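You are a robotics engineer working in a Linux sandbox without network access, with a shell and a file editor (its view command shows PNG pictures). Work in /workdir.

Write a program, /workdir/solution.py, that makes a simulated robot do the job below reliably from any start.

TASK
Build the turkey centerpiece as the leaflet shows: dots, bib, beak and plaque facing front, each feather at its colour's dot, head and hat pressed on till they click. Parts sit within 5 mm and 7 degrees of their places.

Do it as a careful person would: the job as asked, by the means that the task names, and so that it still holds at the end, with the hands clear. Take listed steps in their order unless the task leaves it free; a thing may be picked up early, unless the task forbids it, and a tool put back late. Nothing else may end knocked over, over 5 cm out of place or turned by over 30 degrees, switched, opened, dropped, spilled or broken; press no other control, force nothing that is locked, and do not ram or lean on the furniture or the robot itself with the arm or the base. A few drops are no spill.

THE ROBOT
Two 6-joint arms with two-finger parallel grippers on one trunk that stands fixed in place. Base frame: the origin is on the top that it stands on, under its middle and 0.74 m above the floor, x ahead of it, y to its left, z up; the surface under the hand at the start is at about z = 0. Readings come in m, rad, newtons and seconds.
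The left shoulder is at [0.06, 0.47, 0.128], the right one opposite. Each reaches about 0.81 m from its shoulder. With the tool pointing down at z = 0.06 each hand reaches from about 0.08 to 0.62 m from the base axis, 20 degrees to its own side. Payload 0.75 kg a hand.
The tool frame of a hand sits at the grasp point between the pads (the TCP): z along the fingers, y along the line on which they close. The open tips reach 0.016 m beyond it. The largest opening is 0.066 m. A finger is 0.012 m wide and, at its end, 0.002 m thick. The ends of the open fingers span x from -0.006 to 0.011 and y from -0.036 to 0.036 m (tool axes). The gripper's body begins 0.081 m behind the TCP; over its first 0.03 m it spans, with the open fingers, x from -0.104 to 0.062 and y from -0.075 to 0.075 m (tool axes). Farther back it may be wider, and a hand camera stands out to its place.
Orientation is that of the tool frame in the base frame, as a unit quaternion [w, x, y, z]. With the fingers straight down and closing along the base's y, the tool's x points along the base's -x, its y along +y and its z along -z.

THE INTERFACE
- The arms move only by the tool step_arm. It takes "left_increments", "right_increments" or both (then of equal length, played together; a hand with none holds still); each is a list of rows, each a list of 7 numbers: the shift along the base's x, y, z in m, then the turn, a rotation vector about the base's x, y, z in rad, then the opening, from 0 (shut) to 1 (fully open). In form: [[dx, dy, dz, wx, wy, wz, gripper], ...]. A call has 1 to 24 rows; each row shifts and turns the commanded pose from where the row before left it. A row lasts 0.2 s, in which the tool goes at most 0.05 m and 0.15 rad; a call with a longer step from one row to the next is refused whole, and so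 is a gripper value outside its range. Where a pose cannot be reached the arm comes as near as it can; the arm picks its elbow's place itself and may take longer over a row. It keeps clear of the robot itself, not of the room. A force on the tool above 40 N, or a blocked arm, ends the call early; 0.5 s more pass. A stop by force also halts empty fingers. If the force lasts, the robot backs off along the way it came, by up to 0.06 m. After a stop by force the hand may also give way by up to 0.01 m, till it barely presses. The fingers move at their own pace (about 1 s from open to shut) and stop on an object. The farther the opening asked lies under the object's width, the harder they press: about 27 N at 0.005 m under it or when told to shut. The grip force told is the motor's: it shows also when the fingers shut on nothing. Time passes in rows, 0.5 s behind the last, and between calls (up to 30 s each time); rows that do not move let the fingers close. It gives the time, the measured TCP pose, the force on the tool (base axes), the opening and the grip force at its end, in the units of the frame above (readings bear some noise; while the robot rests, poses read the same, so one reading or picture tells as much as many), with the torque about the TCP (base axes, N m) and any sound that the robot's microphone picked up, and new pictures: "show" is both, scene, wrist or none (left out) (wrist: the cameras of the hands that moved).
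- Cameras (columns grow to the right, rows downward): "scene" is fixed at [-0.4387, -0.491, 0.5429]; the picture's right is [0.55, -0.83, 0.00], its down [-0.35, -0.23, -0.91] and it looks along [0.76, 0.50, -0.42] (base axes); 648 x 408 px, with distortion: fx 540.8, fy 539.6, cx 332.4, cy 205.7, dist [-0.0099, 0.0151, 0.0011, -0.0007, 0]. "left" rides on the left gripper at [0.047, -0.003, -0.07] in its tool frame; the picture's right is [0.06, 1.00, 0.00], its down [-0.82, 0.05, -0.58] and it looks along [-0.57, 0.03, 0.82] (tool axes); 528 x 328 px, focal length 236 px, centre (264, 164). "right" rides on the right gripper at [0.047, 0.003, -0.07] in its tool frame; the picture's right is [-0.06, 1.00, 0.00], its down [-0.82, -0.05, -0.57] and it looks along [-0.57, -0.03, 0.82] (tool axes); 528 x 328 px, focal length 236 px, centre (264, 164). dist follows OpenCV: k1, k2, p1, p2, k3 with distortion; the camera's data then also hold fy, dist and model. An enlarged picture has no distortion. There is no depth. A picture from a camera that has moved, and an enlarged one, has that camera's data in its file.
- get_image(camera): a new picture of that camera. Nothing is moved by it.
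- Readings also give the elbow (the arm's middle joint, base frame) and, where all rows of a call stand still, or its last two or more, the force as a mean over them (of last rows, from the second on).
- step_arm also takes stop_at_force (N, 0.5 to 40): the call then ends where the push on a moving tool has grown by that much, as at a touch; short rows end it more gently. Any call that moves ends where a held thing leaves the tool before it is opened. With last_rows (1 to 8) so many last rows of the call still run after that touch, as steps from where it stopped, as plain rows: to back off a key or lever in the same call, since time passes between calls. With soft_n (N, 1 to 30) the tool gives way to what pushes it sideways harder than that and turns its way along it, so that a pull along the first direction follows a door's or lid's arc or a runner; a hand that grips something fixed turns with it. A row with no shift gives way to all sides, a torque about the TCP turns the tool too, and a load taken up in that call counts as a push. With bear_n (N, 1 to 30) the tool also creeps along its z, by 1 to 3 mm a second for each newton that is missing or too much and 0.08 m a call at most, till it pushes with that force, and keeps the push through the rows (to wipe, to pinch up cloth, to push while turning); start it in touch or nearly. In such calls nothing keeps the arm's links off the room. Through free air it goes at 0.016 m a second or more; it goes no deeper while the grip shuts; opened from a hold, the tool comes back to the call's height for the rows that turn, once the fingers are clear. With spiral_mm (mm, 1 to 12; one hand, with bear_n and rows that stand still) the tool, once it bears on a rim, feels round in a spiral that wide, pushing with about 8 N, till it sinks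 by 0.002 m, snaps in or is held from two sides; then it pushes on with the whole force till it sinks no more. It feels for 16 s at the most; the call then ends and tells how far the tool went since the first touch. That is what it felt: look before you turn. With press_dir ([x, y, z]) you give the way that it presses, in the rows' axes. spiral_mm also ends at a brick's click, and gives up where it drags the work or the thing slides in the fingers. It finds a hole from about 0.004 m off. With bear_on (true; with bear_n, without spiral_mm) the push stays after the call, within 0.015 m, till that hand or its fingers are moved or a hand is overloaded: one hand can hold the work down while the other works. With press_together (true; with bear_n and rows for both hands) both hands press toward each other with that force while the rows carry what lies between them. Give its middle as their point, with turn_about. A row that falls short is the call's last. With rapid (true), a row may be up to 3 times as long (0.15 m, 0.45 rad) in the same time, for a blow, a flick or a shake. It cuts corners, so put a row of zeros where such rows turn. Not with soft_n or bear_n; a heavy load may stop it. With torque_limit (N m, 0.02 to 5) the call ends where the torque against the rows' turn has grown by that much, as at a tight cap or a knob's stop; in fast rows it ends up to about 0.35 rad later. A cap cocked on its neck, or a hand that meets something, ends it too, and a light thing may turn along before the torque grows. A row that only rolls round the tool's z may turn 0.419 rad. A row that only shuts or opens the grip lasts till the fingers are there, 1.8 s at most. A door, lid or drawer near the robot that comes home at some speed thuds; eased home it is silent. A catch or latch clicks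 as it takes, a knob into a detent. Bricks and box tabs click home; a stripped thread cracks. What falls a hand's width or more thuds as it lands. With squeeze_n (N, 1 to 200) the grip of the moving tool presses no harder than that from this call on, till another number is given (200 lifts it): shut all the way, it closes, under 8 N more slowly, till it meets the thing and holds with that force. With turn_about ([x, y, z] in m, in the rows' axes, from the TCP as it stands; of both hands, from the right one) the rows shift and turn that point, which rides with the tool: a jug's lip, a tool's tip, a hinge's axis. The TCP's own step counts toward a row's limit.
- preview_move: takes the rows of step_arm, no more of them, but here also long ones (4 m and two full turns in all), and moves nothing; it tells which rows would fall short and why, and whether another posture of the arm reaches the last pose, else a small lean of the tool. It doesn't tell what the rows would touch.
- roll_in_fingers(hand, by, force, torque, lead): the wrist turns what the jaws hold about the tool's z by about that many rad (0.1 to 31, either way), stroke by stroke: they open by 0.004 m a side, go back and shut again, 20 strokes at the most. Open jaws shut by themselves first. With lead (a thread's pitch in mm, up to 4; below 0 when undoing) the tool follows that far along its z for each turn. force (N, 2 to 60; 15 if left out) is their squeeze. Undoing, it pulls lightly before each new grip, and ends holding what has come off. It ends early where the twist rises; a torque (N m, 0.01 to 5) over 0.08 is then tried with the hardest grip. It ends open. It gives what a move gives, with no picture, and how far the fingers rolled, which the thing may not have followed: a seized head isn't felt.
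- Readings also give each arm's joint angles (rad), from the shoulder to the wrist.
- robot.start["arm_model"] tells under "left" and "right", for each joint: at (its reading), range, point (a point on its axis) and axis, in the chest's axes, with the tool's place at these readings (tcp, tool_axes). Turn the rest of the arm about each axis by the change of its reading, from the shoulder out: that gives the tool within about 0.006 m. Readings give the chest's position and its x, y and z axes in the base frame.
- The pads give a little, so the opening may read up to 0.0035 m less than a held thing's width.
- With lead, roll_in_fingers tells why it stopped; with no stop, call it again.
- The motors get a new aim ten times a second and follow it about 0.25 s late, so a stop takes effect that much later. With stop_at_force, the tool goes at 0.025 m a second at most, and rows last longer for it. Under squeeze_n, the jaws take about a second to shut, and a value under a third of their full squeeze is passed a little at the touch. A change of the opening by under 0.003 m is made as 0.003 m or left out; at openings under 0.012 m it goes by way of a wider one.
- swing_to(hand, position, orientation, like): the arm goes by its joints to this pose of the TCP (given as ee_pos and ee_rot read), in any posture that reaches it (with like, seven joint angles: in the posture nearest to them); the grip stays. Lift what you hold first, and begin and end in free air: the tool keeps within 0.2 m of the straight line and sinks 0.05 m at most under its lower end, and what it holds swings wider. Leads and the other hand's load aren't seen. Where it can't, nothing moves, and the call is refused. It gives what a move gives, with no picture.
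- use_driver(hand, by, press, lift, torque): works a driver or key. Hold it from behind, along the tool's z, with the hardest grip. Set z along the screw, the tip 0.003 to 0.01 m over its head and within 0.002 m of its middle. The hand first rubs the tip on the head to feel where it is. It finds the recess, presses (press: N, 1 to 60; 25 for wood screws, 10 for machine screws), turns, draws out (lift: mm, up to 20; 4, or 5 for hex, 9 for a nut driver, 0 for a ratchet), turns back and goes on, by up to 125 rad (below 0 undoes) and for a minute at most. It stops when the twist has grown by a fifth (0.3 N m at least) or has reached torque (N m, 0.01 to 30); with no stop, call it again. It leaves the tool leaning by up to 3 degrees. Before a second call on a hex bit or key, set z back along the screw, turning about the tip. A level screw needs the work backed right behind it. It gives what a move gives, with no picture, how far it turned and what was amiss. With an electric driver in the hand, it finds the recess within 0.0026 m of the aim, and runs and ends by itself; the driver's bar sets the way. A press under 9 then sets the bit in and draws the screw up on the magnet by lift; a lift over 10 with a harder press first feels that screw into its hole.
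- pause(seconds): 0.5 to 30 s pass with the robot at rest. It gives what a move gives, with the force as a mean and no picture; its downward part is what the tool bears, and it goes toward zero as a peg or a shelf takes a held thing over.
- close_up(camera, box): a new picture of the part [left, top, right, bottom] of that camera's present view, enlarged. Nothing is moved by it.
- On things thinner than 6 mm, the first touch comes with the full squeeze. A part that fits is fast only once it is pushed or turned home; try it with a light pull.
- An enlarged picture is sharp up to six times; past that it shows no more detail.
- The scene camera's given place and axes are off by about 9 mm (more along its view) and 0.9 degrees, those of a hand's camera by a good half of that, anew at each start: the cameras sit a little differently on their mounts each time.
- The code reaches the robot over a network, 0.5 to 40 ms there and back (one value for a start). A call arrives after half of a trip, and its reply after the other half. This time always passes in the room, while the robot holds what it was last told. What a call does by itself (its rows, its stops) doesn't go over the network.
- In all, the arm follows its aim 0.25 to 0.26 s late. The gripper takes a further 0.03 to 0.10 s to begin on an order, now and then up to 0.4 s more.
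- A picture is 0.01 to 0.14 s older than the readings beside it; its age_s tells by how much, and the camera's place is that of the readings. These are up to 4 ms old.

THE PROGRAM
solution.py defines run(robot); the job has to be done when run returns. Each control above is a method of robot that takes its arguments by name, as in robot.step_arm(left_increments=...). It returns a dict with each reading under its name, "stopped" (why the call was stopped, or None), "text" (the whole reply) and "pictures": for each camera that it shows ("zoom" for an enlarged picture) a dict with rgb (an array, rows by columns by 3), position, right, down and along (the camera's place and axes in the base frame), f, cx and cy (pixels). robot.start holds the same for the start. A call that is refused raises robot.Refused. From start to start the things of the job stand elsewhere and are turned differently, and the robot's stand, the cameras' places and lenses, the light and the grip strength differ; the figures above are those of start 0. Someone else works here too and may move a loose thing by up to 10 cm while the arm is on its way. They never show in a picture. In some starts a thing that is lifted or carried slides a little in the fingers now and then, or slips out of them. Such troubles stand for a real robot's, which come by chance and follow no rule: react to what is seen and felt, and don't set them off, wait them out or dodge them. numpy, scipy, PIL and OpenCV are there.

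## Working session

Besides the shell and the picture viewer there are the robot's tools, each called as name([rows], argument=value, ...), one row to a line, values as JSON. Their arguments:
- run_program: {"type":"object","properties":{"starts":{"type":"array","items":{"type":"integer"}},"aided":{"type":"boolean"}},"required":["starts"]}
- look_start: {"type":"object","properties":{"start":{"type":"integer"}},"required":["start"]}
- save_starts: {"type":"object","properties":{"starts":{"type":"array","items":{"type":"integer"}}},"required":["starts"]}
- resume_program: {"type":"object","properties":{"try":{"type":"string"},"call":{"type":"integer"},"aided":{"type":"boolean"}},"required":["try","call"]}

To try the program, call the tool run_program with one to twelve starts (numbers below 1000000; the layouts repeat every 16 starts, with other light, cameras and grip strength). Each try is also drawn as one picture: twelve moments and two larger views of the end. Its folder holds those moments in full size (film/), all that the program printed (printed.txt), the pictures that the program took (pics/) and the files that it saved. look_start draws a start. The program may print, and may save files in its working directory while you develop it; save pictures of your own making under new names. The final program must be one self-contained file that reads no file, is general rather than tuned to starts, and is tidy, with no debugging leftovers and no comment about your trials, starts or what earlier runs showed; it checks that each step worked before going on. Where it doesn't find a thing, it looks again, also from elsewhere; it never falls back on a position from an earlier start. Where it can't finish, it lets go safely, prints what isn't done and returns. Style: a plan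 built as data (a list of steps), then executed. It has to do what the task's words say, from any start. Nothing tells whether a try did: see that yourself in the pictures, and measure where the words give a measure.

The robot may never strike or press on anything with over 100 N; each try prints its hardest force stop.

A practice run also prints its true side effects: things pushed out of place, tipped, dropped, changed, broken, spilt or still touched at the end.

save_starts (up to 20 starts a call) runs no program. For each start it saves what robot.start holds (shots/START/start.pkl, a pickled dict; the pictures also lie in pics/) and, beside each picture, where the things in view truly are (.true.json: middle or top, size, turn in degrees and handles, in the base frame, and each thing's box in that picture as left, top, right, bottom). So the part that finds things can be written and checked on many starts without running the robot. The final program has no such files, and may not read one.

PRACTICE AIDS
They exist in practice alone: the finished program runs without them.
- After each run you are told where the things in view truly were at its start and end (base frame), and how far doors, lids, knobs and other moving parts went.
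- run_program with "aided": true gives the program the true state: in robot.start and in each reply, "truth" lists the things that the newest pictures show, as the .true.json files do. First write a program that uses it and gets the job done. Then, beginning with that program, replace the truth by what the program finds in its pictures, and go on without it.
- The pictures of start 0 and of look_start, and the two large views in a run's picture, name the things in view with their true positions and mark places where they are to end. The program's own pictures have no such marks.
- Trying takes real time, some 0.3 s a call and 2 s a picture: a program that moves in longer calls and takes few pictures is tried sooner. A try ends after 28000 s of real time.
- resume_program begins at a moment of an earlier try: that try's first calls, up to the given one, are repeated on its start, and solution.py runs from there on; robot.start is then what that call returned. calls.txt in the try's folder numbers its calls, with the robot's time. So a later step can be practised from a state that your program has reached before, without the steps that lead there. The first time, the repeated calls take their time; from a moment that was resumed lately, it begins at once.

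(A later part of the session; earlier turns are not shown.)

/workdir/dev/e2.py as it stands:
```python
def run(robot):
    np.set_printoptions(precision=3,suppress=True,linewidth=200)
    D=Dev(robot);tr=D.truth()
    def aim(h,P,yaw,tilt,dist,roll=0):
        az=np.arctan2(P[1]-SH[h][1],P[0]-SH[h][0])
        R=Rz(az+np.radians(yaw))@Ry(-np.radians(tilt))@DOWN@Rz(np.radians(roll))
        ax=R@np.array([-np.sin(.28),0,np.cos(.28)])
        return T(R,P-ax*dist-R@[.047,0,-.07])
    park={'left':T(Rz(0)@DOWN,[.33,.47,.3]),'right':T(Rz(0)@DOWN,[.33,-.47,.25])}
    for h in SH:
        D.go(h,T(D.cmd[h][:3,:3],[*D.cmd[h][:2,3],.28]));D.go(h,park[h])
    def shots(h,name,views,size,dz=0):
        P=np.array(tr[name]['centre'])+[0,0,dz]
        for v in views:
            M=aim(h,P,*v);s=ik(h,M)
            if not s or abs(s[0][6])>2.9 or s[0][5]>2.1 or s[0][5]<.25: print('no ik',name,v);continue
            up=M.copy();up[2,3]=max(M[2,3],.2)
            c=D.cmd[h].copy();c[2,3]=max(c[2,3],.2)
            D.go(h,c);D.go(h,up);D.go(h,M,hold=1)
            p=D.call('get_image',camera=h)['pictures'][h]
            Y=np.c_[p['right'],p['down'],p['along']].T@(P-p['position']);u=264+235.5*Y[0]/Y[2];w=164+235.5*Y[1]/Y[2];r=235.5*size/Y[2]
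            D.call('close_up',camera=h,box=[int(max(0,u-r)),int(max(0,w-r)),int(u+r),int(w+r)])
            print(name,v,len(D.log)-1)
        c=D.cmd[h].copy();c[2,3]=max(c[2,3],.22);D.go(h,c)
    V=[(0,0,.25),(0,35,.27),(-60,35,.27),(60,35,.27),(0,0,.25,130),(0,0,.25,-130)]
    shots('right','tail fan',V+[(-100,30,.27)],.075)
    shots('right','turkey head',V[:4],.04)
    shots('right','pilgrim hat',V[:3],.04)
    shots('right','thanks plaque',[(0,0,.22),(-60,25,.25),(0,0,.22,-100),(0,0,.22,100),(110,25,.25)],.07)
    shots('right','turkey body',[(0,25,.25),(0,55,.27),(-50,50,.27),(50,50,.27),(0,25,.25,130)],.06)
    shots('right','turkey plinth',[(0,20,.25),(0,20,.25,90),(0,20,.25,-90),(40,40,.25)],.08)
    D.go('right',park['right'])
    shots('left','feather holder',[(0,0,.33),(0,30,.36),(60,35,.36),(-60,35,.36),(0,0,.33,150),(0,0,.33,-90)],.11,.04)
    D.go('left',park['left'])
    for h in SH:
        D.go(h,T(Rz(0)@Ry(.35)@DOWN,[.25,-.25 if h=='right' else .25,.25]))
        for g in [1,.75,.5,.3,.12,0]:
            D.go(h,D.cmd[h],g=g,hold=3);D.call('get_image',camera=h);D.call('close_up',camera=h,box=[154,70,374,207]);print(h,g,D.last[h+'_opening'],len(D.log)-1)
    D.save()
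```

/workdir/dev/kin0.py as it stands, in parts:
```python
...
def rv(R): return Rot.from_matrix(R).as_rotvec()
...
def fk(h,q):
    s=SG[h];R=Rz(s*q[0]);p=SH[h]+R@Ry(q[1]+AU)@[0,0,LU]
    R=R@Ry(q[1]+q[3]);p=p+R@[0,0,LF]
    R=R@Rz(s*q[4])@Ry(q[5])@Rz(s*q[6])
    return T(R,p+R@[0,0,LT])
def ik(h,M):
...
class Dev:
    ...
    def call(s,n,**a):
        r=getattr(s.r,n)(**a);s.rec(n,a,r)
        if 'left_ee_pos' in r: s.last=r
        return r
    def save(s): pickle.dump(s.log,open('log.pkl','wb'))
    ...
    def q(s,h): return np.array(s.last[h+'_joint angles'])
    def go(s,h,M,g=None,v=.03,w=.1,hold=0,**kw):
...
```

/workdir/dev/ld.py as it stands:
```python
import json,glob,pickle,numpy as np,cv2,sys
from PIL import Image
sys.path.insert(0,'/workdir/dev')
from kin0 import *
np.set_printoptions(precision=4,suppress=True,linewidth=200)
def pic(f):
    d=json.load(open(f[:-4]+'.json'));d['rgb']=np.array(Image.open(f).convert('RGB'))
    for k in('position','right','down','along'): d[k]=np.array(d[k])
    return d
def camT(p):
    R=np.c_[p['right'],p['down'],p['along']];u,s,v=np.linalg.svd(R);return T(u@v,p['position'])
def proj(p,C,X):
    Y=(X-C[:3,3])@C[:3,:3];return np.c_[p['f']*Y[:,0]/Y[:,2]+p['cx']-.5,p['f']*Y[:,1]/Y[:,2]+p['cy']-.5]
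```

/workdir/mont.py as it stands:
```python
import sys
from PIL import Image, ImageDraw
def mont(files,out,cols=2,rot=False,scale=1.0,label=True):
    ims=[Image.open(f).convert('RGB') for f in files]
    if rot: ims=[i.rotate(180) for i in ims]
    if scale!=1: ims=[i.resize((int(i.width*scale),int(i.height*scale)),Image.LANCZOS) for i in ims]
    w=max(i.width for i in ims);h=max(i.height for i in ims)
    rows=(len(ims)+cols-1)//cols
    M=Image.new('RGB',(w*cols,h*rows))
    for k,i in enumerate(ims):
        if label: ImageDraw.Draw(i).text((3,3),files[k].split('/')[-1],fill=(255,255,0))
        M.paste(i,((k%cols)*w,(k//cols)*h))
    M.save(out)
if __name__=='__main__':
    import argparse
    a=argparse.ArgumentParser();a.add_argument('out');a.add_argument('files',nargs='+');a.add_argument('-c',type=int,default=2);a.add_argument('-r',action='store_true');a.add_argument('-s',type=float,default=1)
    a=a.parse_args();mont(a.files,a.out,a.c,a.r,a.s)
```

View /workdir/pics/m1.png

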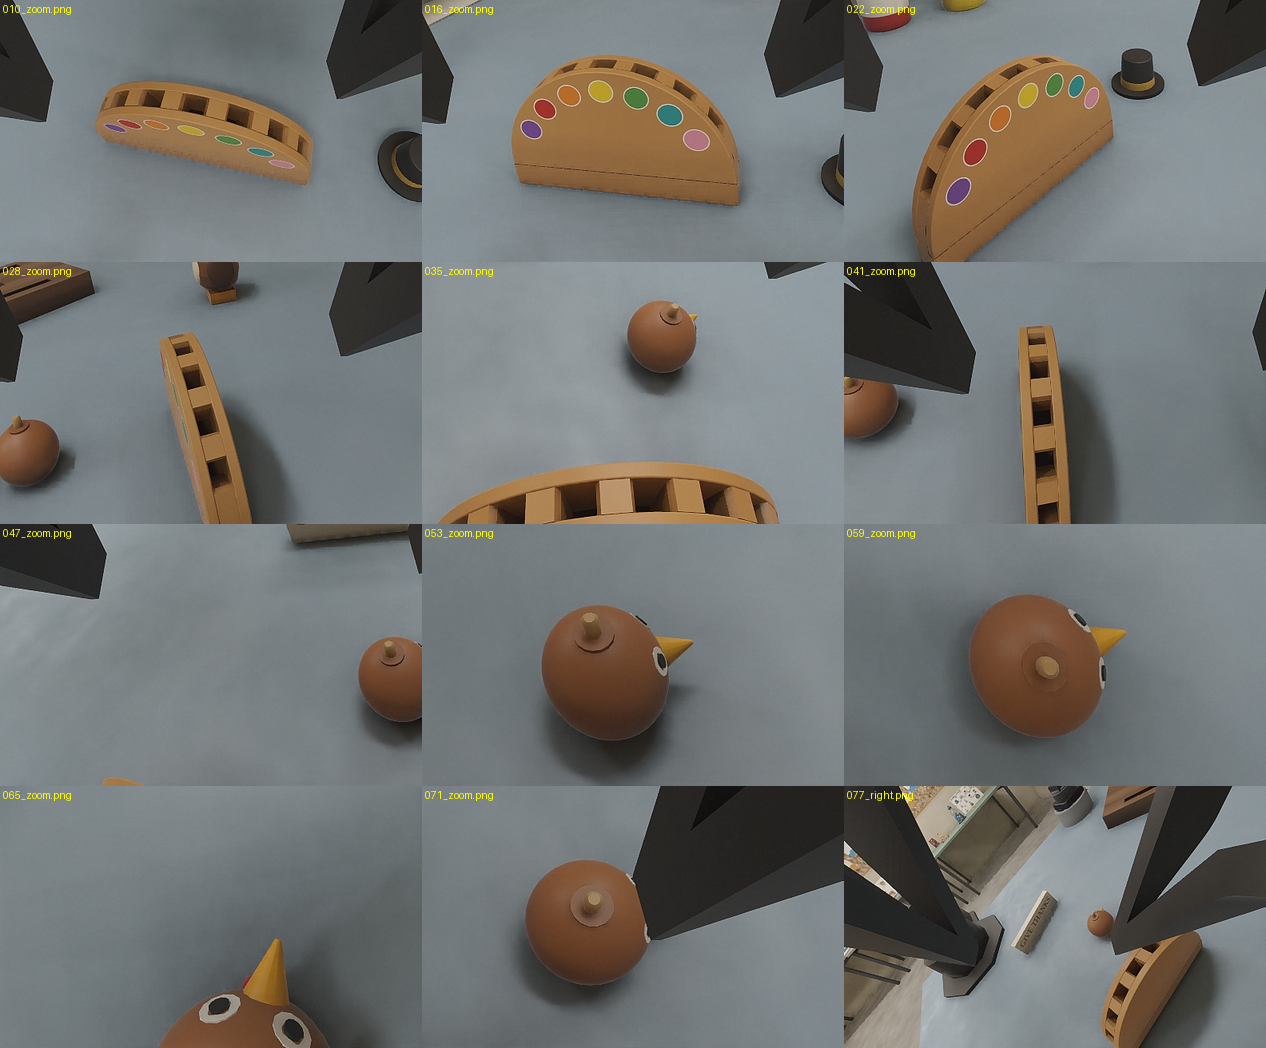

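```bash
cd /workdir; cat >> dev/kin0.py <<'E'
def goj(s,h,M,g=None,hold=1):
    if g is not None: s.grip[h]=g
    q0=s.q(h);q1=ik(h,M)[0];n=1
    while True:
        Ms=[fk(h,q0+(q1-q0)*t) for t in np.linspace(0,1,n+1)]
        rows=[[*map(float,b[:3,3]-a[:3,3]),*map(float,rv(b[:3,:3]@a[:3,:3].T)),s.grip[h]] for a,b in zip(Ms,Ms[1:])]
        if all(np.linalg.norm(r[:3])<.04 and np.linalg.norm(r[3:6])<.14 for r in rows): break
        n+=1
    rows+=[[0,0,0,0,0,0,s.grip[h]]]*hold
    s.cmd[h]=M.copy()
    for i in range(0,len(rows),24):
        r=s.call('step_arm',**{h+'_increments':rows[i:i+24]})
        if r['stopped']: print('STOP',r['stopped']);break
    return r
Dev.goj=goj
E
python3 - <<'E'
s=open('/workdir/dev/e2.py').read()
s=s.replace("D.go(h,c);D.go(h,up);D.go(h,M,hold=1)","D.go(h,c);D.goj(h,up);D.goj(h,M,hold=1)")
s=s.replace("box=[int(max(0,u-r)),int(max(0,w-r)),int(u+r),int(w+r)]","box=[int(max(0,u-r)),int(max(0,w-r)),int(min(528,u+r)),int(min(328,max(20,w+r)))]")
s=s.replace("D.go('right',park['right'])","D.goj('right',park['right'])").replace("D.go('left',park['left'])","D.goj('left',park['left'])")
s=s.replace("shots('right','tail fan',V+[(-100,30,.27)],.075)","shots('right','tail fan',[(0,0,.22,90),(0,0,.25,130),(0,0,.25,-130),(-100,30,.27)],.06)")
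s=s.replace("    D.save()\n","").replace("def run(robot):","def run(robot):\n    D=Dev(robot)\n    try: run2(robot,D)\n    finally: D.save()\ndef run2(robot,D):").replace("D=Dev(robot);tr","tr")
open('/workdir/dev/e2.py','w').write(s)
E
cat dev/kin0.py dev/e2.py > solution.py
```

```text
(no output)
```

run_program(starts=[0], aided=true)

```text
start 0: the program ran to its end; ended at 219 s after 207 calls; force stops 0; side effects: none; picture: runs/006_start0/film.png
truly, at the start (base frame, m): turkey plinth middle [0.206, 0.073, 0.016], turned 35.0 degrees; tail fan middle [0.428, -0.274, 0.041], turned -85.0 degrees; purple feather middle [0.451, 0.388, 0.066], turned -106.0 degrees; red feather middle [0.356, 0.384, 0.066], turned -106.0 degrees; orange feather middle [0.391, 0.503, 0.066], turned -106.0 degrees; yellow feather middle [0.434, 0.329, 0.066], turned -106.0 degrees; green feather middle [0.339, 0.324, 0.066], turned -106.0 degrees; teal feather middle [0.469, 0.448, 0.066], turned -106.0 degrees; pink feather middle [0.373, 0.443, 0.066], turned -106.0 degrees; turkey body middle [0.488, -0.025, 0.045], turned -89.0 degrees; thanks plaque middle [0.203, -0.305, 0.018], turned 108.0 degrees; turkey head middle [0.321, -0.241, 0.021], turned -143.0 degrees; pilgrim hat middle [0.455, -0.403, 0.014], turned 169.0 degrees; feather holder middle [0.408, 0.401, 0.013], turned -106.0 degrees; turkey leaflet middle [0.682, 0.276, 0.133], turned -99.0 degrees
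truly, at the end (base frame, m): turkey plinth middle [0.206, 0.073, 0.016], turned 35.0 degrees; tail fan middle [0.428, -0.274, 0.041], turned -85.0 degrees; purple feather middle [0.451, 0.388, 0.066], turned -106.0 degrees; red feather middle [0.356, 0.384, 0.066], turned -106.0 degrees; orange feather middle [0.391, 0.503, 0.066], turned -106.0 degrees; yellow feather middle [0.434, 0.329, 0.066], turned -106.0 degrees; green feather middle [0.339, 0.324, 0.066], turned -106.0 degrees; teal feather middle [0.469, 0.448, 0.066], turned -106.0 degrees; pink feather middle [0.373, 0.443, 0.066], turned -106.0 degrees; turkey body middle [0.488, -0.025, 0.045], turned -89.0 degrees; thanks plaque middle [0.203, -0.305, 0.018], turned 108.0 degrees; turkey head middle [0.321, -0.241, 0.021], turned -143.0 degrees; pilgrim hat middle [0.455, -0.403, 0.014], turned 169.0 degrees; feather holder middle [0.408, 0.401, 0.013], turned -106.0 degrees
tail fan (0, 0, 0.22, 90) 9
tail fan (0, 0, 0.25, 130) 14
tail fan (0, 0, 0.25, -130) 20
tail fan (-100, 30, 0.27) 26
turkey head (0, 0, 0.25) 32
turkey head (0, 35, 0.27) 37
turkey head (-60, 35, 0.27) 42
turkey head (60, 35, 0.27) 47
pilgrim hat (0, 0, 0.25) 53
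pilgrim hat (0, 35, 0.27) 58
pilgrim hat (-60, 35, 0.27) 63
thanks plaque (0, 0, 0.22) 69
thanks plaque (-60, 25, 0.25) 74
thanks plaque (0, 0, 0.22, -100) 79
thanks plaque (0, 0, 0.22, 100) 85
thanks plaque (110, 25, 0.25) 91
turkey body (0, 25, 0.25) 97
no ik turkey body (0, 55, 0.27)
turkey body (-50, 50, 0.27) 102
turkey body (50, 50, 0.27) 107
turkey body (0, 25, 0.25, 130) 113
turkey plinth (0, 20, 0.25) 119
turkey plinth (0, 20, 0.25, 90) 124
turkey plinth (0, 20, 0.25, -90) 129
turkey plinth (40, 40, 0.25) 134
feather holder (0, 0, 0.33) 141
feather holder (0, 30, 0.36) 146
feather holder (60, 35, 0.36) 151
feather holder (-60, 35, 0.36) 156
feather holder (0, 0, 0.33, 150) 161
feather holder (0, 0, 0.33, -90) 167
left 1 0.066 173
left 0.75 0.05 176
left 0.5 0.033 179
left 0.3 0.0201 182
left 0.12 0.0082 185
left 0 0.0 188
right 1 0.066 192
right 0.75 0.05 195
right 0.5 0.033 198
right 0.3 0.0201 201
right 0.12 0.0082 204
right 0 0.0 207
```

```bash
cd /workdir; P=runs/006_start0/pics; ls $P/*zoom.png | wc -l; python3 mont.py pics/m1.png -r -c 3 -s 0.8 $(ls $P/*zoom.png | sed -n 5,19p);  python3 mont.py pics/m2.png -r -c 3 -s 0.8 $(ls $P/*zoom.png | sed -n '20,30p;37p;40p;42p') $(ls $P/*right.png | tail -1)
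```

```text
42
```

View /workdir/pics/m1.png

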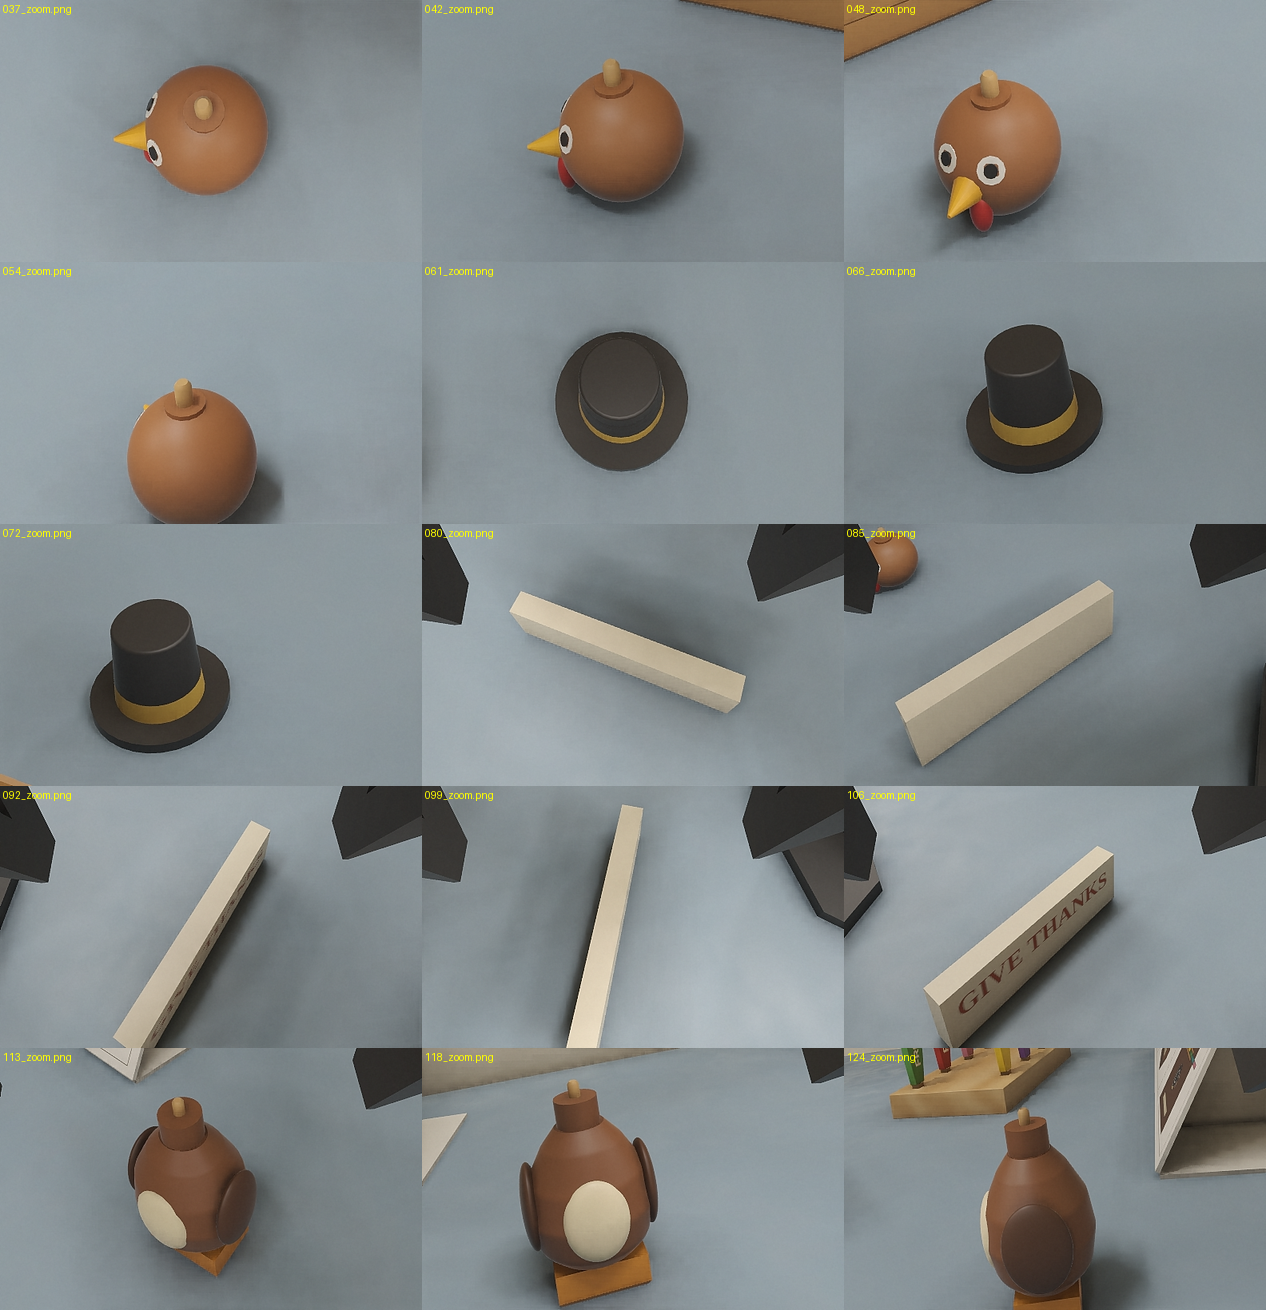

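View /workdir/pics/m2.png

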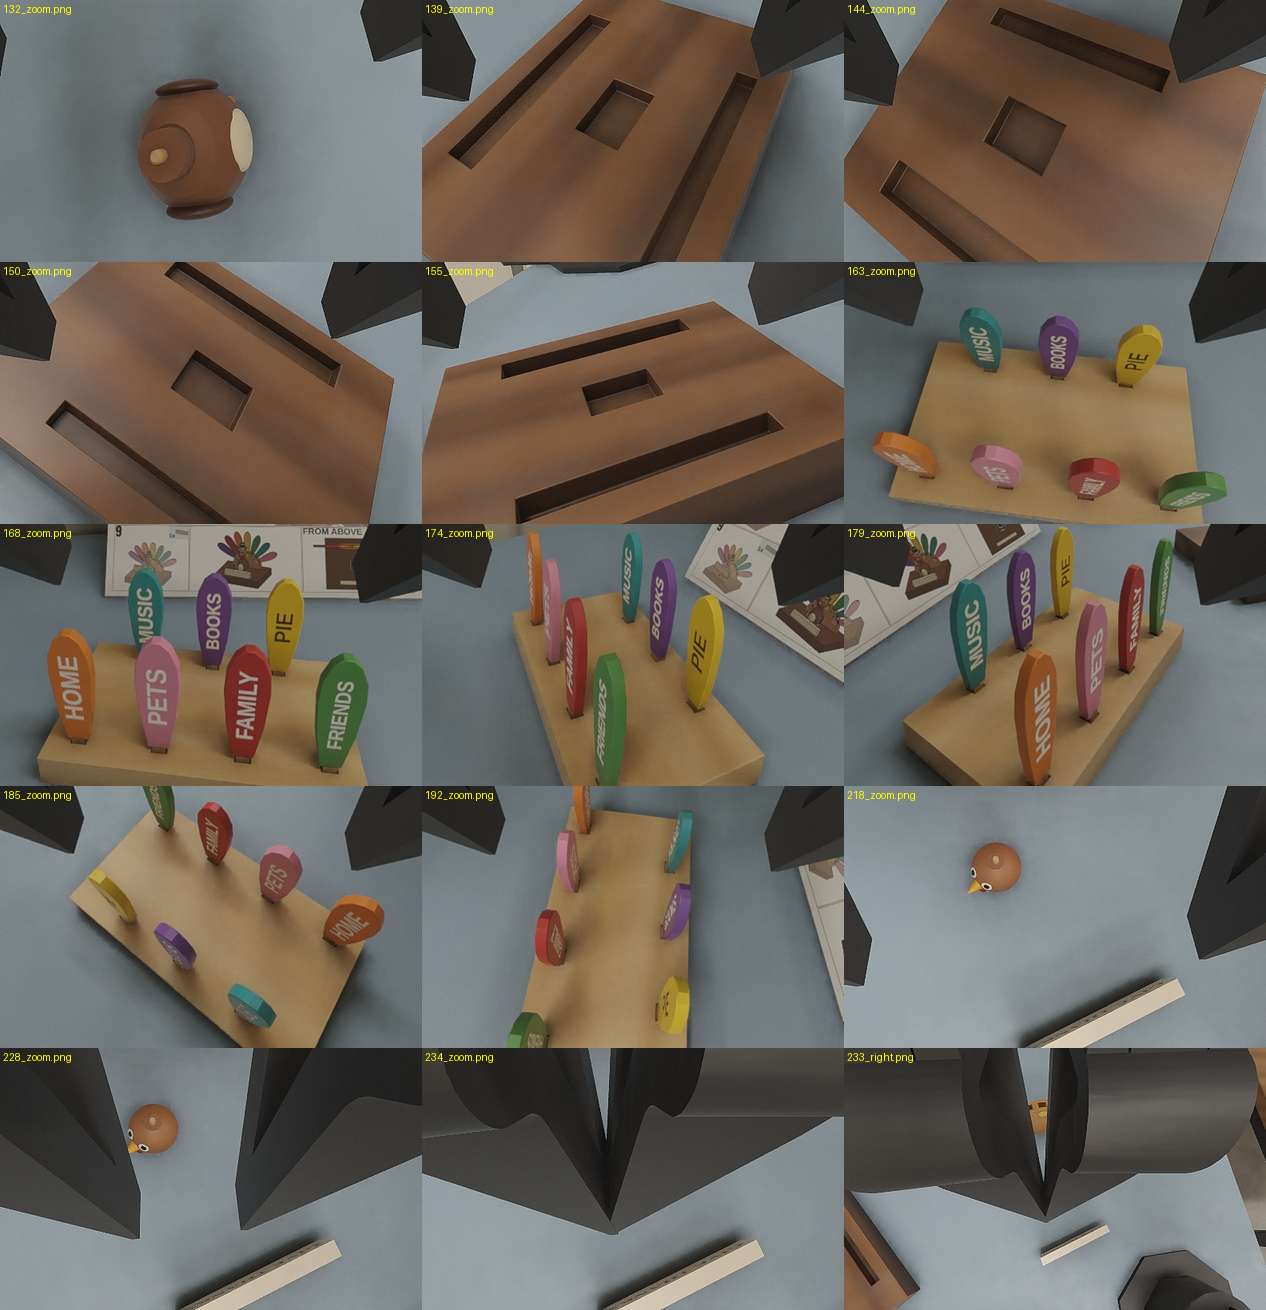

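```bash
cd /workdir; cat > dev/a2.py <<'E'
from ld import *
P='runs/006_start0/pics/'
fs=sorted(glob.glob(P+'*right.png'))[-6:]
ims=[]
for f in [fs[0],fs[2],fs[4]]:
    im=np.array(Image.open(f).convert('RGB')).astype(float);im=(255*(im/255)**.55).astype(np.uint8)
    for u in range(0,528,50): cv2.line(im,(u,0),(u,6),(255,0,0)); cv2.putText(im,str(u),(u,16),0,.3,(255,0,0))
    for v in range(0,328,50): cv2.line(im,(0,v),(6,v),(255,0,0)); cv2.putText(im,str(v),(8,v+3),0,.3,(255,0,0))
    ims.append(im)
a=np.array(Image.open('shots/15/pics/000_scene.png').convert('RGB'))[30:330,30:270]
b=np.array(Image.open('shots/13/pics/000_scene.png').convert('RGB'))[0:160,400:580]
g=lambda im:(255*(im/255)**.55).astype(np.uint8)
c=np.zeros((328,528,3),np.uint8);c[:300,:240]=g(a);c[:256,240:]=cv2.resize(g(b),(288,256))
Image.fromarray(np.vstack([np.hstack(ims[:2]),np.hstack([ims[2],c])])).resize((1320,820),Image.LANCZOS).save('pics/m1.png')
E
python3 dev/a2.py
```

```text
(no output)
```

View /workdir/pics/m1.png

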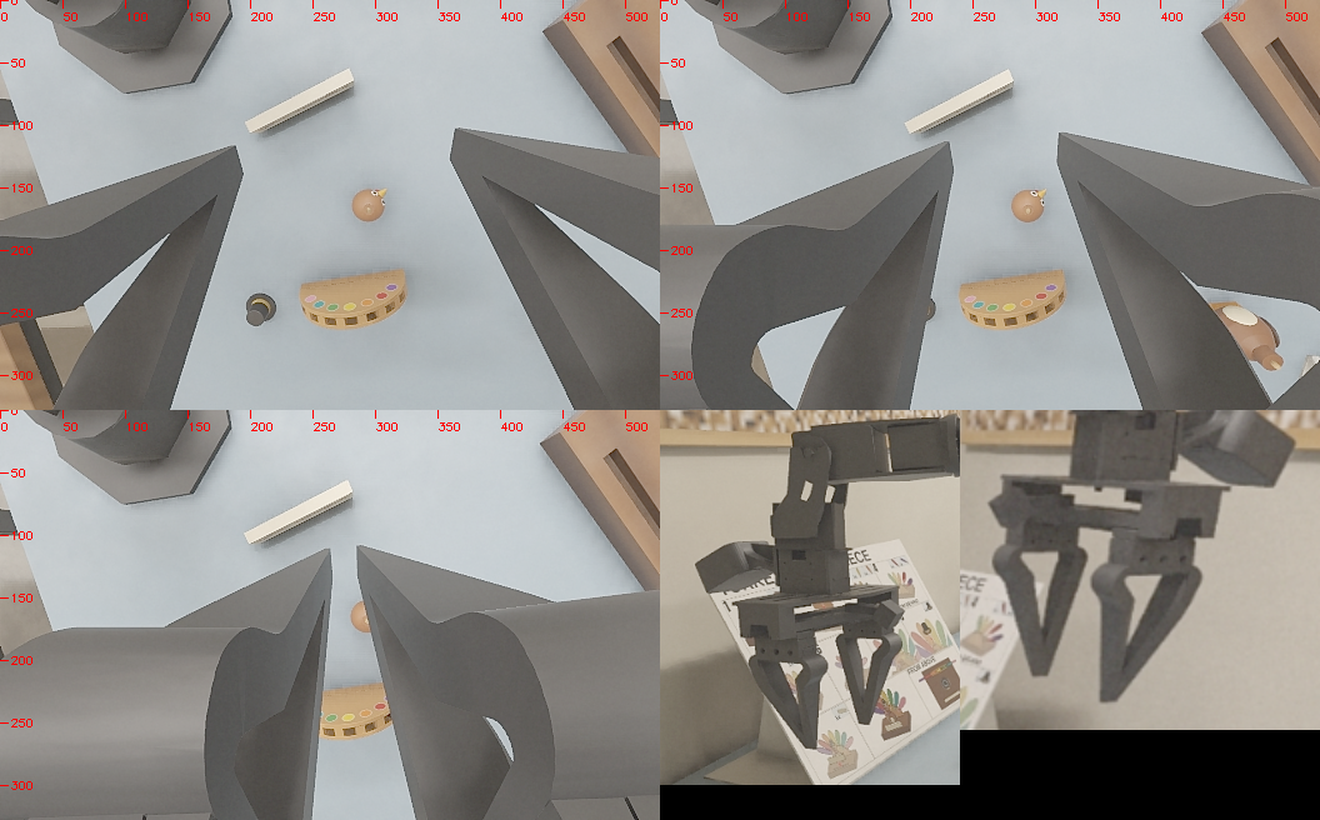

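```bash
cd /workdir; cat > dev/a3.py <<'E'
from ld import *
# fingertip corners in all start pictures -> where the tips lie in the camera frame
from scipy.optimize import least_squares
def edgefit(g,p0,p1):
    p0,p1=np.array(p0,float),np.array(p1,float);t=(p1-p0)/np.linalg.norm(p1-p0);n=np.array([-t[1],t[0]])
    P=p0+np.linspace(0,1,30)[:,None]*(p1-p0);s=np.arange(-3,3.01,.25)
    Q=P[:,None]+s[None,:,None]*n
    v=cv2.remap(g,Q[...,0].astype('f4'),Q[...,1].astype('f4'),cv2.INTER_LINEAR);d=np.abs(np.gradient(v,axis=1));d=np.maximum(d-.5*d.max(1,keepdims=True),0)
    E=P+((d*s).sum(1)/d.sum(1))[:,None]*n
    l=cv2.fitLine(E.astype('f4'),cv2.DIST_HUBER,0,.01,.01).ravel();return np.cross([l[2],l[3],1],[l[2]+l[0],l[3]+l[1],1])
for s in range(16):
  for h in['left','right']:
    p=pic(f'shots/{s}/pics/000_{h}.png');im=p['rgb'].astype('f4');g=im.mean(2)
    print(s,h,'table',np.median(im[:90].reshape(-1,3),0),'finger',np.percentile(g[250:,:150],[10,50]).round(), end=' ')
    m=(cv2.GaussianBlur(g,(0,0),.7)<62).astype(np.uint8);n,l=cv2.connectedComponents(m)
    a=(l==l[230,130]);b=(l==l[230,440])
    out=[]
    for k,sg in((a,1),(b,-1)):
        v,u=np.nonzero(k[85:170,150:400]);v+=85;u+=150
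        if len(u)==0: continue
        i=np.argmax(sg*u*.7-v);j=np.argmax(sg*u+.02*v);out+=[(int(u[i]),int(v[i])),(int(u[j]),int(v[j]))]
    print(out)
E
python3 dev/a3.py
```

```text
0 left table [125. 131. 134.] finger [34. 51.] [(173, 113), (177, 136), (150, 85), (150, 117)]
0 right table [153. 165. 170.] finger [36. 49.] [(187, 117), (193, 141), (364, 104), (360, 127)]
1 left table [120. 129. 126.] finger [32. 48.] [(182, 116), (185, 138), (150, 85), (150, 123)]
1 right table [132. 138. 136.] finger [35. 44.] [(183, 121), (193, 159), (337, 121), (335, 144)]
2 left table [127. 122.  89.] finger [30. 38.] [(179, 131), (182, 151), (330, 138), (325, 159)]
2 right table [144. 158. 161.] finger [38. 44.] [(178, 122), (184, 143), (339, 112), (336, 132)]
3 left table [142. 141. 134.] finger [43. 62.] [(399, 85), (399, 163), (341, 139), (332, 167)]
3 right table [150. 162. 166.] finger [42. 60.] [(180, 120), (186, 142), (362, 110), (358, 134)]
4 left table [121. 114. 108.] finger [25. 33.] [(174, 85), (180, 124), (353, 109), (346, 132)]
4 right table [140. 149. 149.] finger [31. 44.] [(188, 122), (194, 143), (356, 112), (352, 134)]
5 left table [123. 122.  88.] finger [32. 43.] [(187, 115), (189, 138), (150, 85), (150, 122)]
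5 right table [123. 133. 133.] finger [33. 41.] [(170, 115), (176, 141), (352, 105), (349, 129)]
6 left table [134. 141. 141.] finger [29. 40.] [(174, 102), (178, 126), (150, 85), (150, 105)]
6 right table [163. 159. 154.] finger [36. 44.] [(186, 130), (191, 150), (353, 120), (350, 142)]
7 left table [117.  95.  75.] finger [32. 41.] [(176, 115), (180, 137), (150, 85), (150, 121)]
7 right table [141. 145. 145.] finger [38. 44.] [(186, 114), (192, 137), (370, 103), (365, 127)]
8 left table [128. 133. 120.] finger [34. 49.] [(189, 118), (192, 143), (370, 130), (362, 151)]
8 right table [117. 122. 125.] finger [33. 42.] [(176, 130), (182, 150), (333, 121), (330, 142)]
9 left table [145. 151. 150.] finger [37. 46.] [(163, 126), (168, 149), (345, 136), (339, 160)]
9 right table [161. 175. 178.] finger [40. 45.] [(198, 128), (202, 148), (358, 119), (354, 137)]
10 left table [172. 162. 139.] finger [44. 54.] [(179, 122), (183, 144), (150, 85), (150, 138)]
10 right table [169. 170. 167.] finger [40. 47.] [(185, 131), (190, 150), (346, 121), (343, 141)]
11 left table [138. 134.  93.] finger [33. 46.] [(399, 85), (399, 131), (150, 85), (150, 109)]
11 right table [166. 177. 177.] finger [48. 54.] [(181, 119), (187, 141), (360, 105), (356, 130)]
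12 left table [122. 130. 130.] finger [30. 35.] [(271, 143), (273, 151), (150, 85), (150, 120)]
12 right table [135. 152. 156.] finger [35. 44.] [(176, 127), (182, 147), (348, 115), (316, 140)]
13 left table [124. 129. 131.] finger [30. 37.] [(185, 113), (189, 134), (150, 85), (150, 121)]
13 right table [131. 135. 139.] finger [29. 34.] [(191, 138), (195, 158), (344, 130), (340, 149)]
14 left table [130. 123. 115.] finger [31. 41.] [(186, 111), (189, 133), (150, 85), (150, 117)]
14 right table [151. 168. 176.] finger [42. 45.] [(162, 109), (170, 137), (370, 96), (364, 122)]
15 left table [109. 114. 113.] finger [27. 30.] [(188, 107), (190, 130), (150, 85), (150, 113)]
15 right table [129. 135. 131.] finger [33. 41.] [(170, 114), (177, 139), (362, 102), (356, 128)]
```

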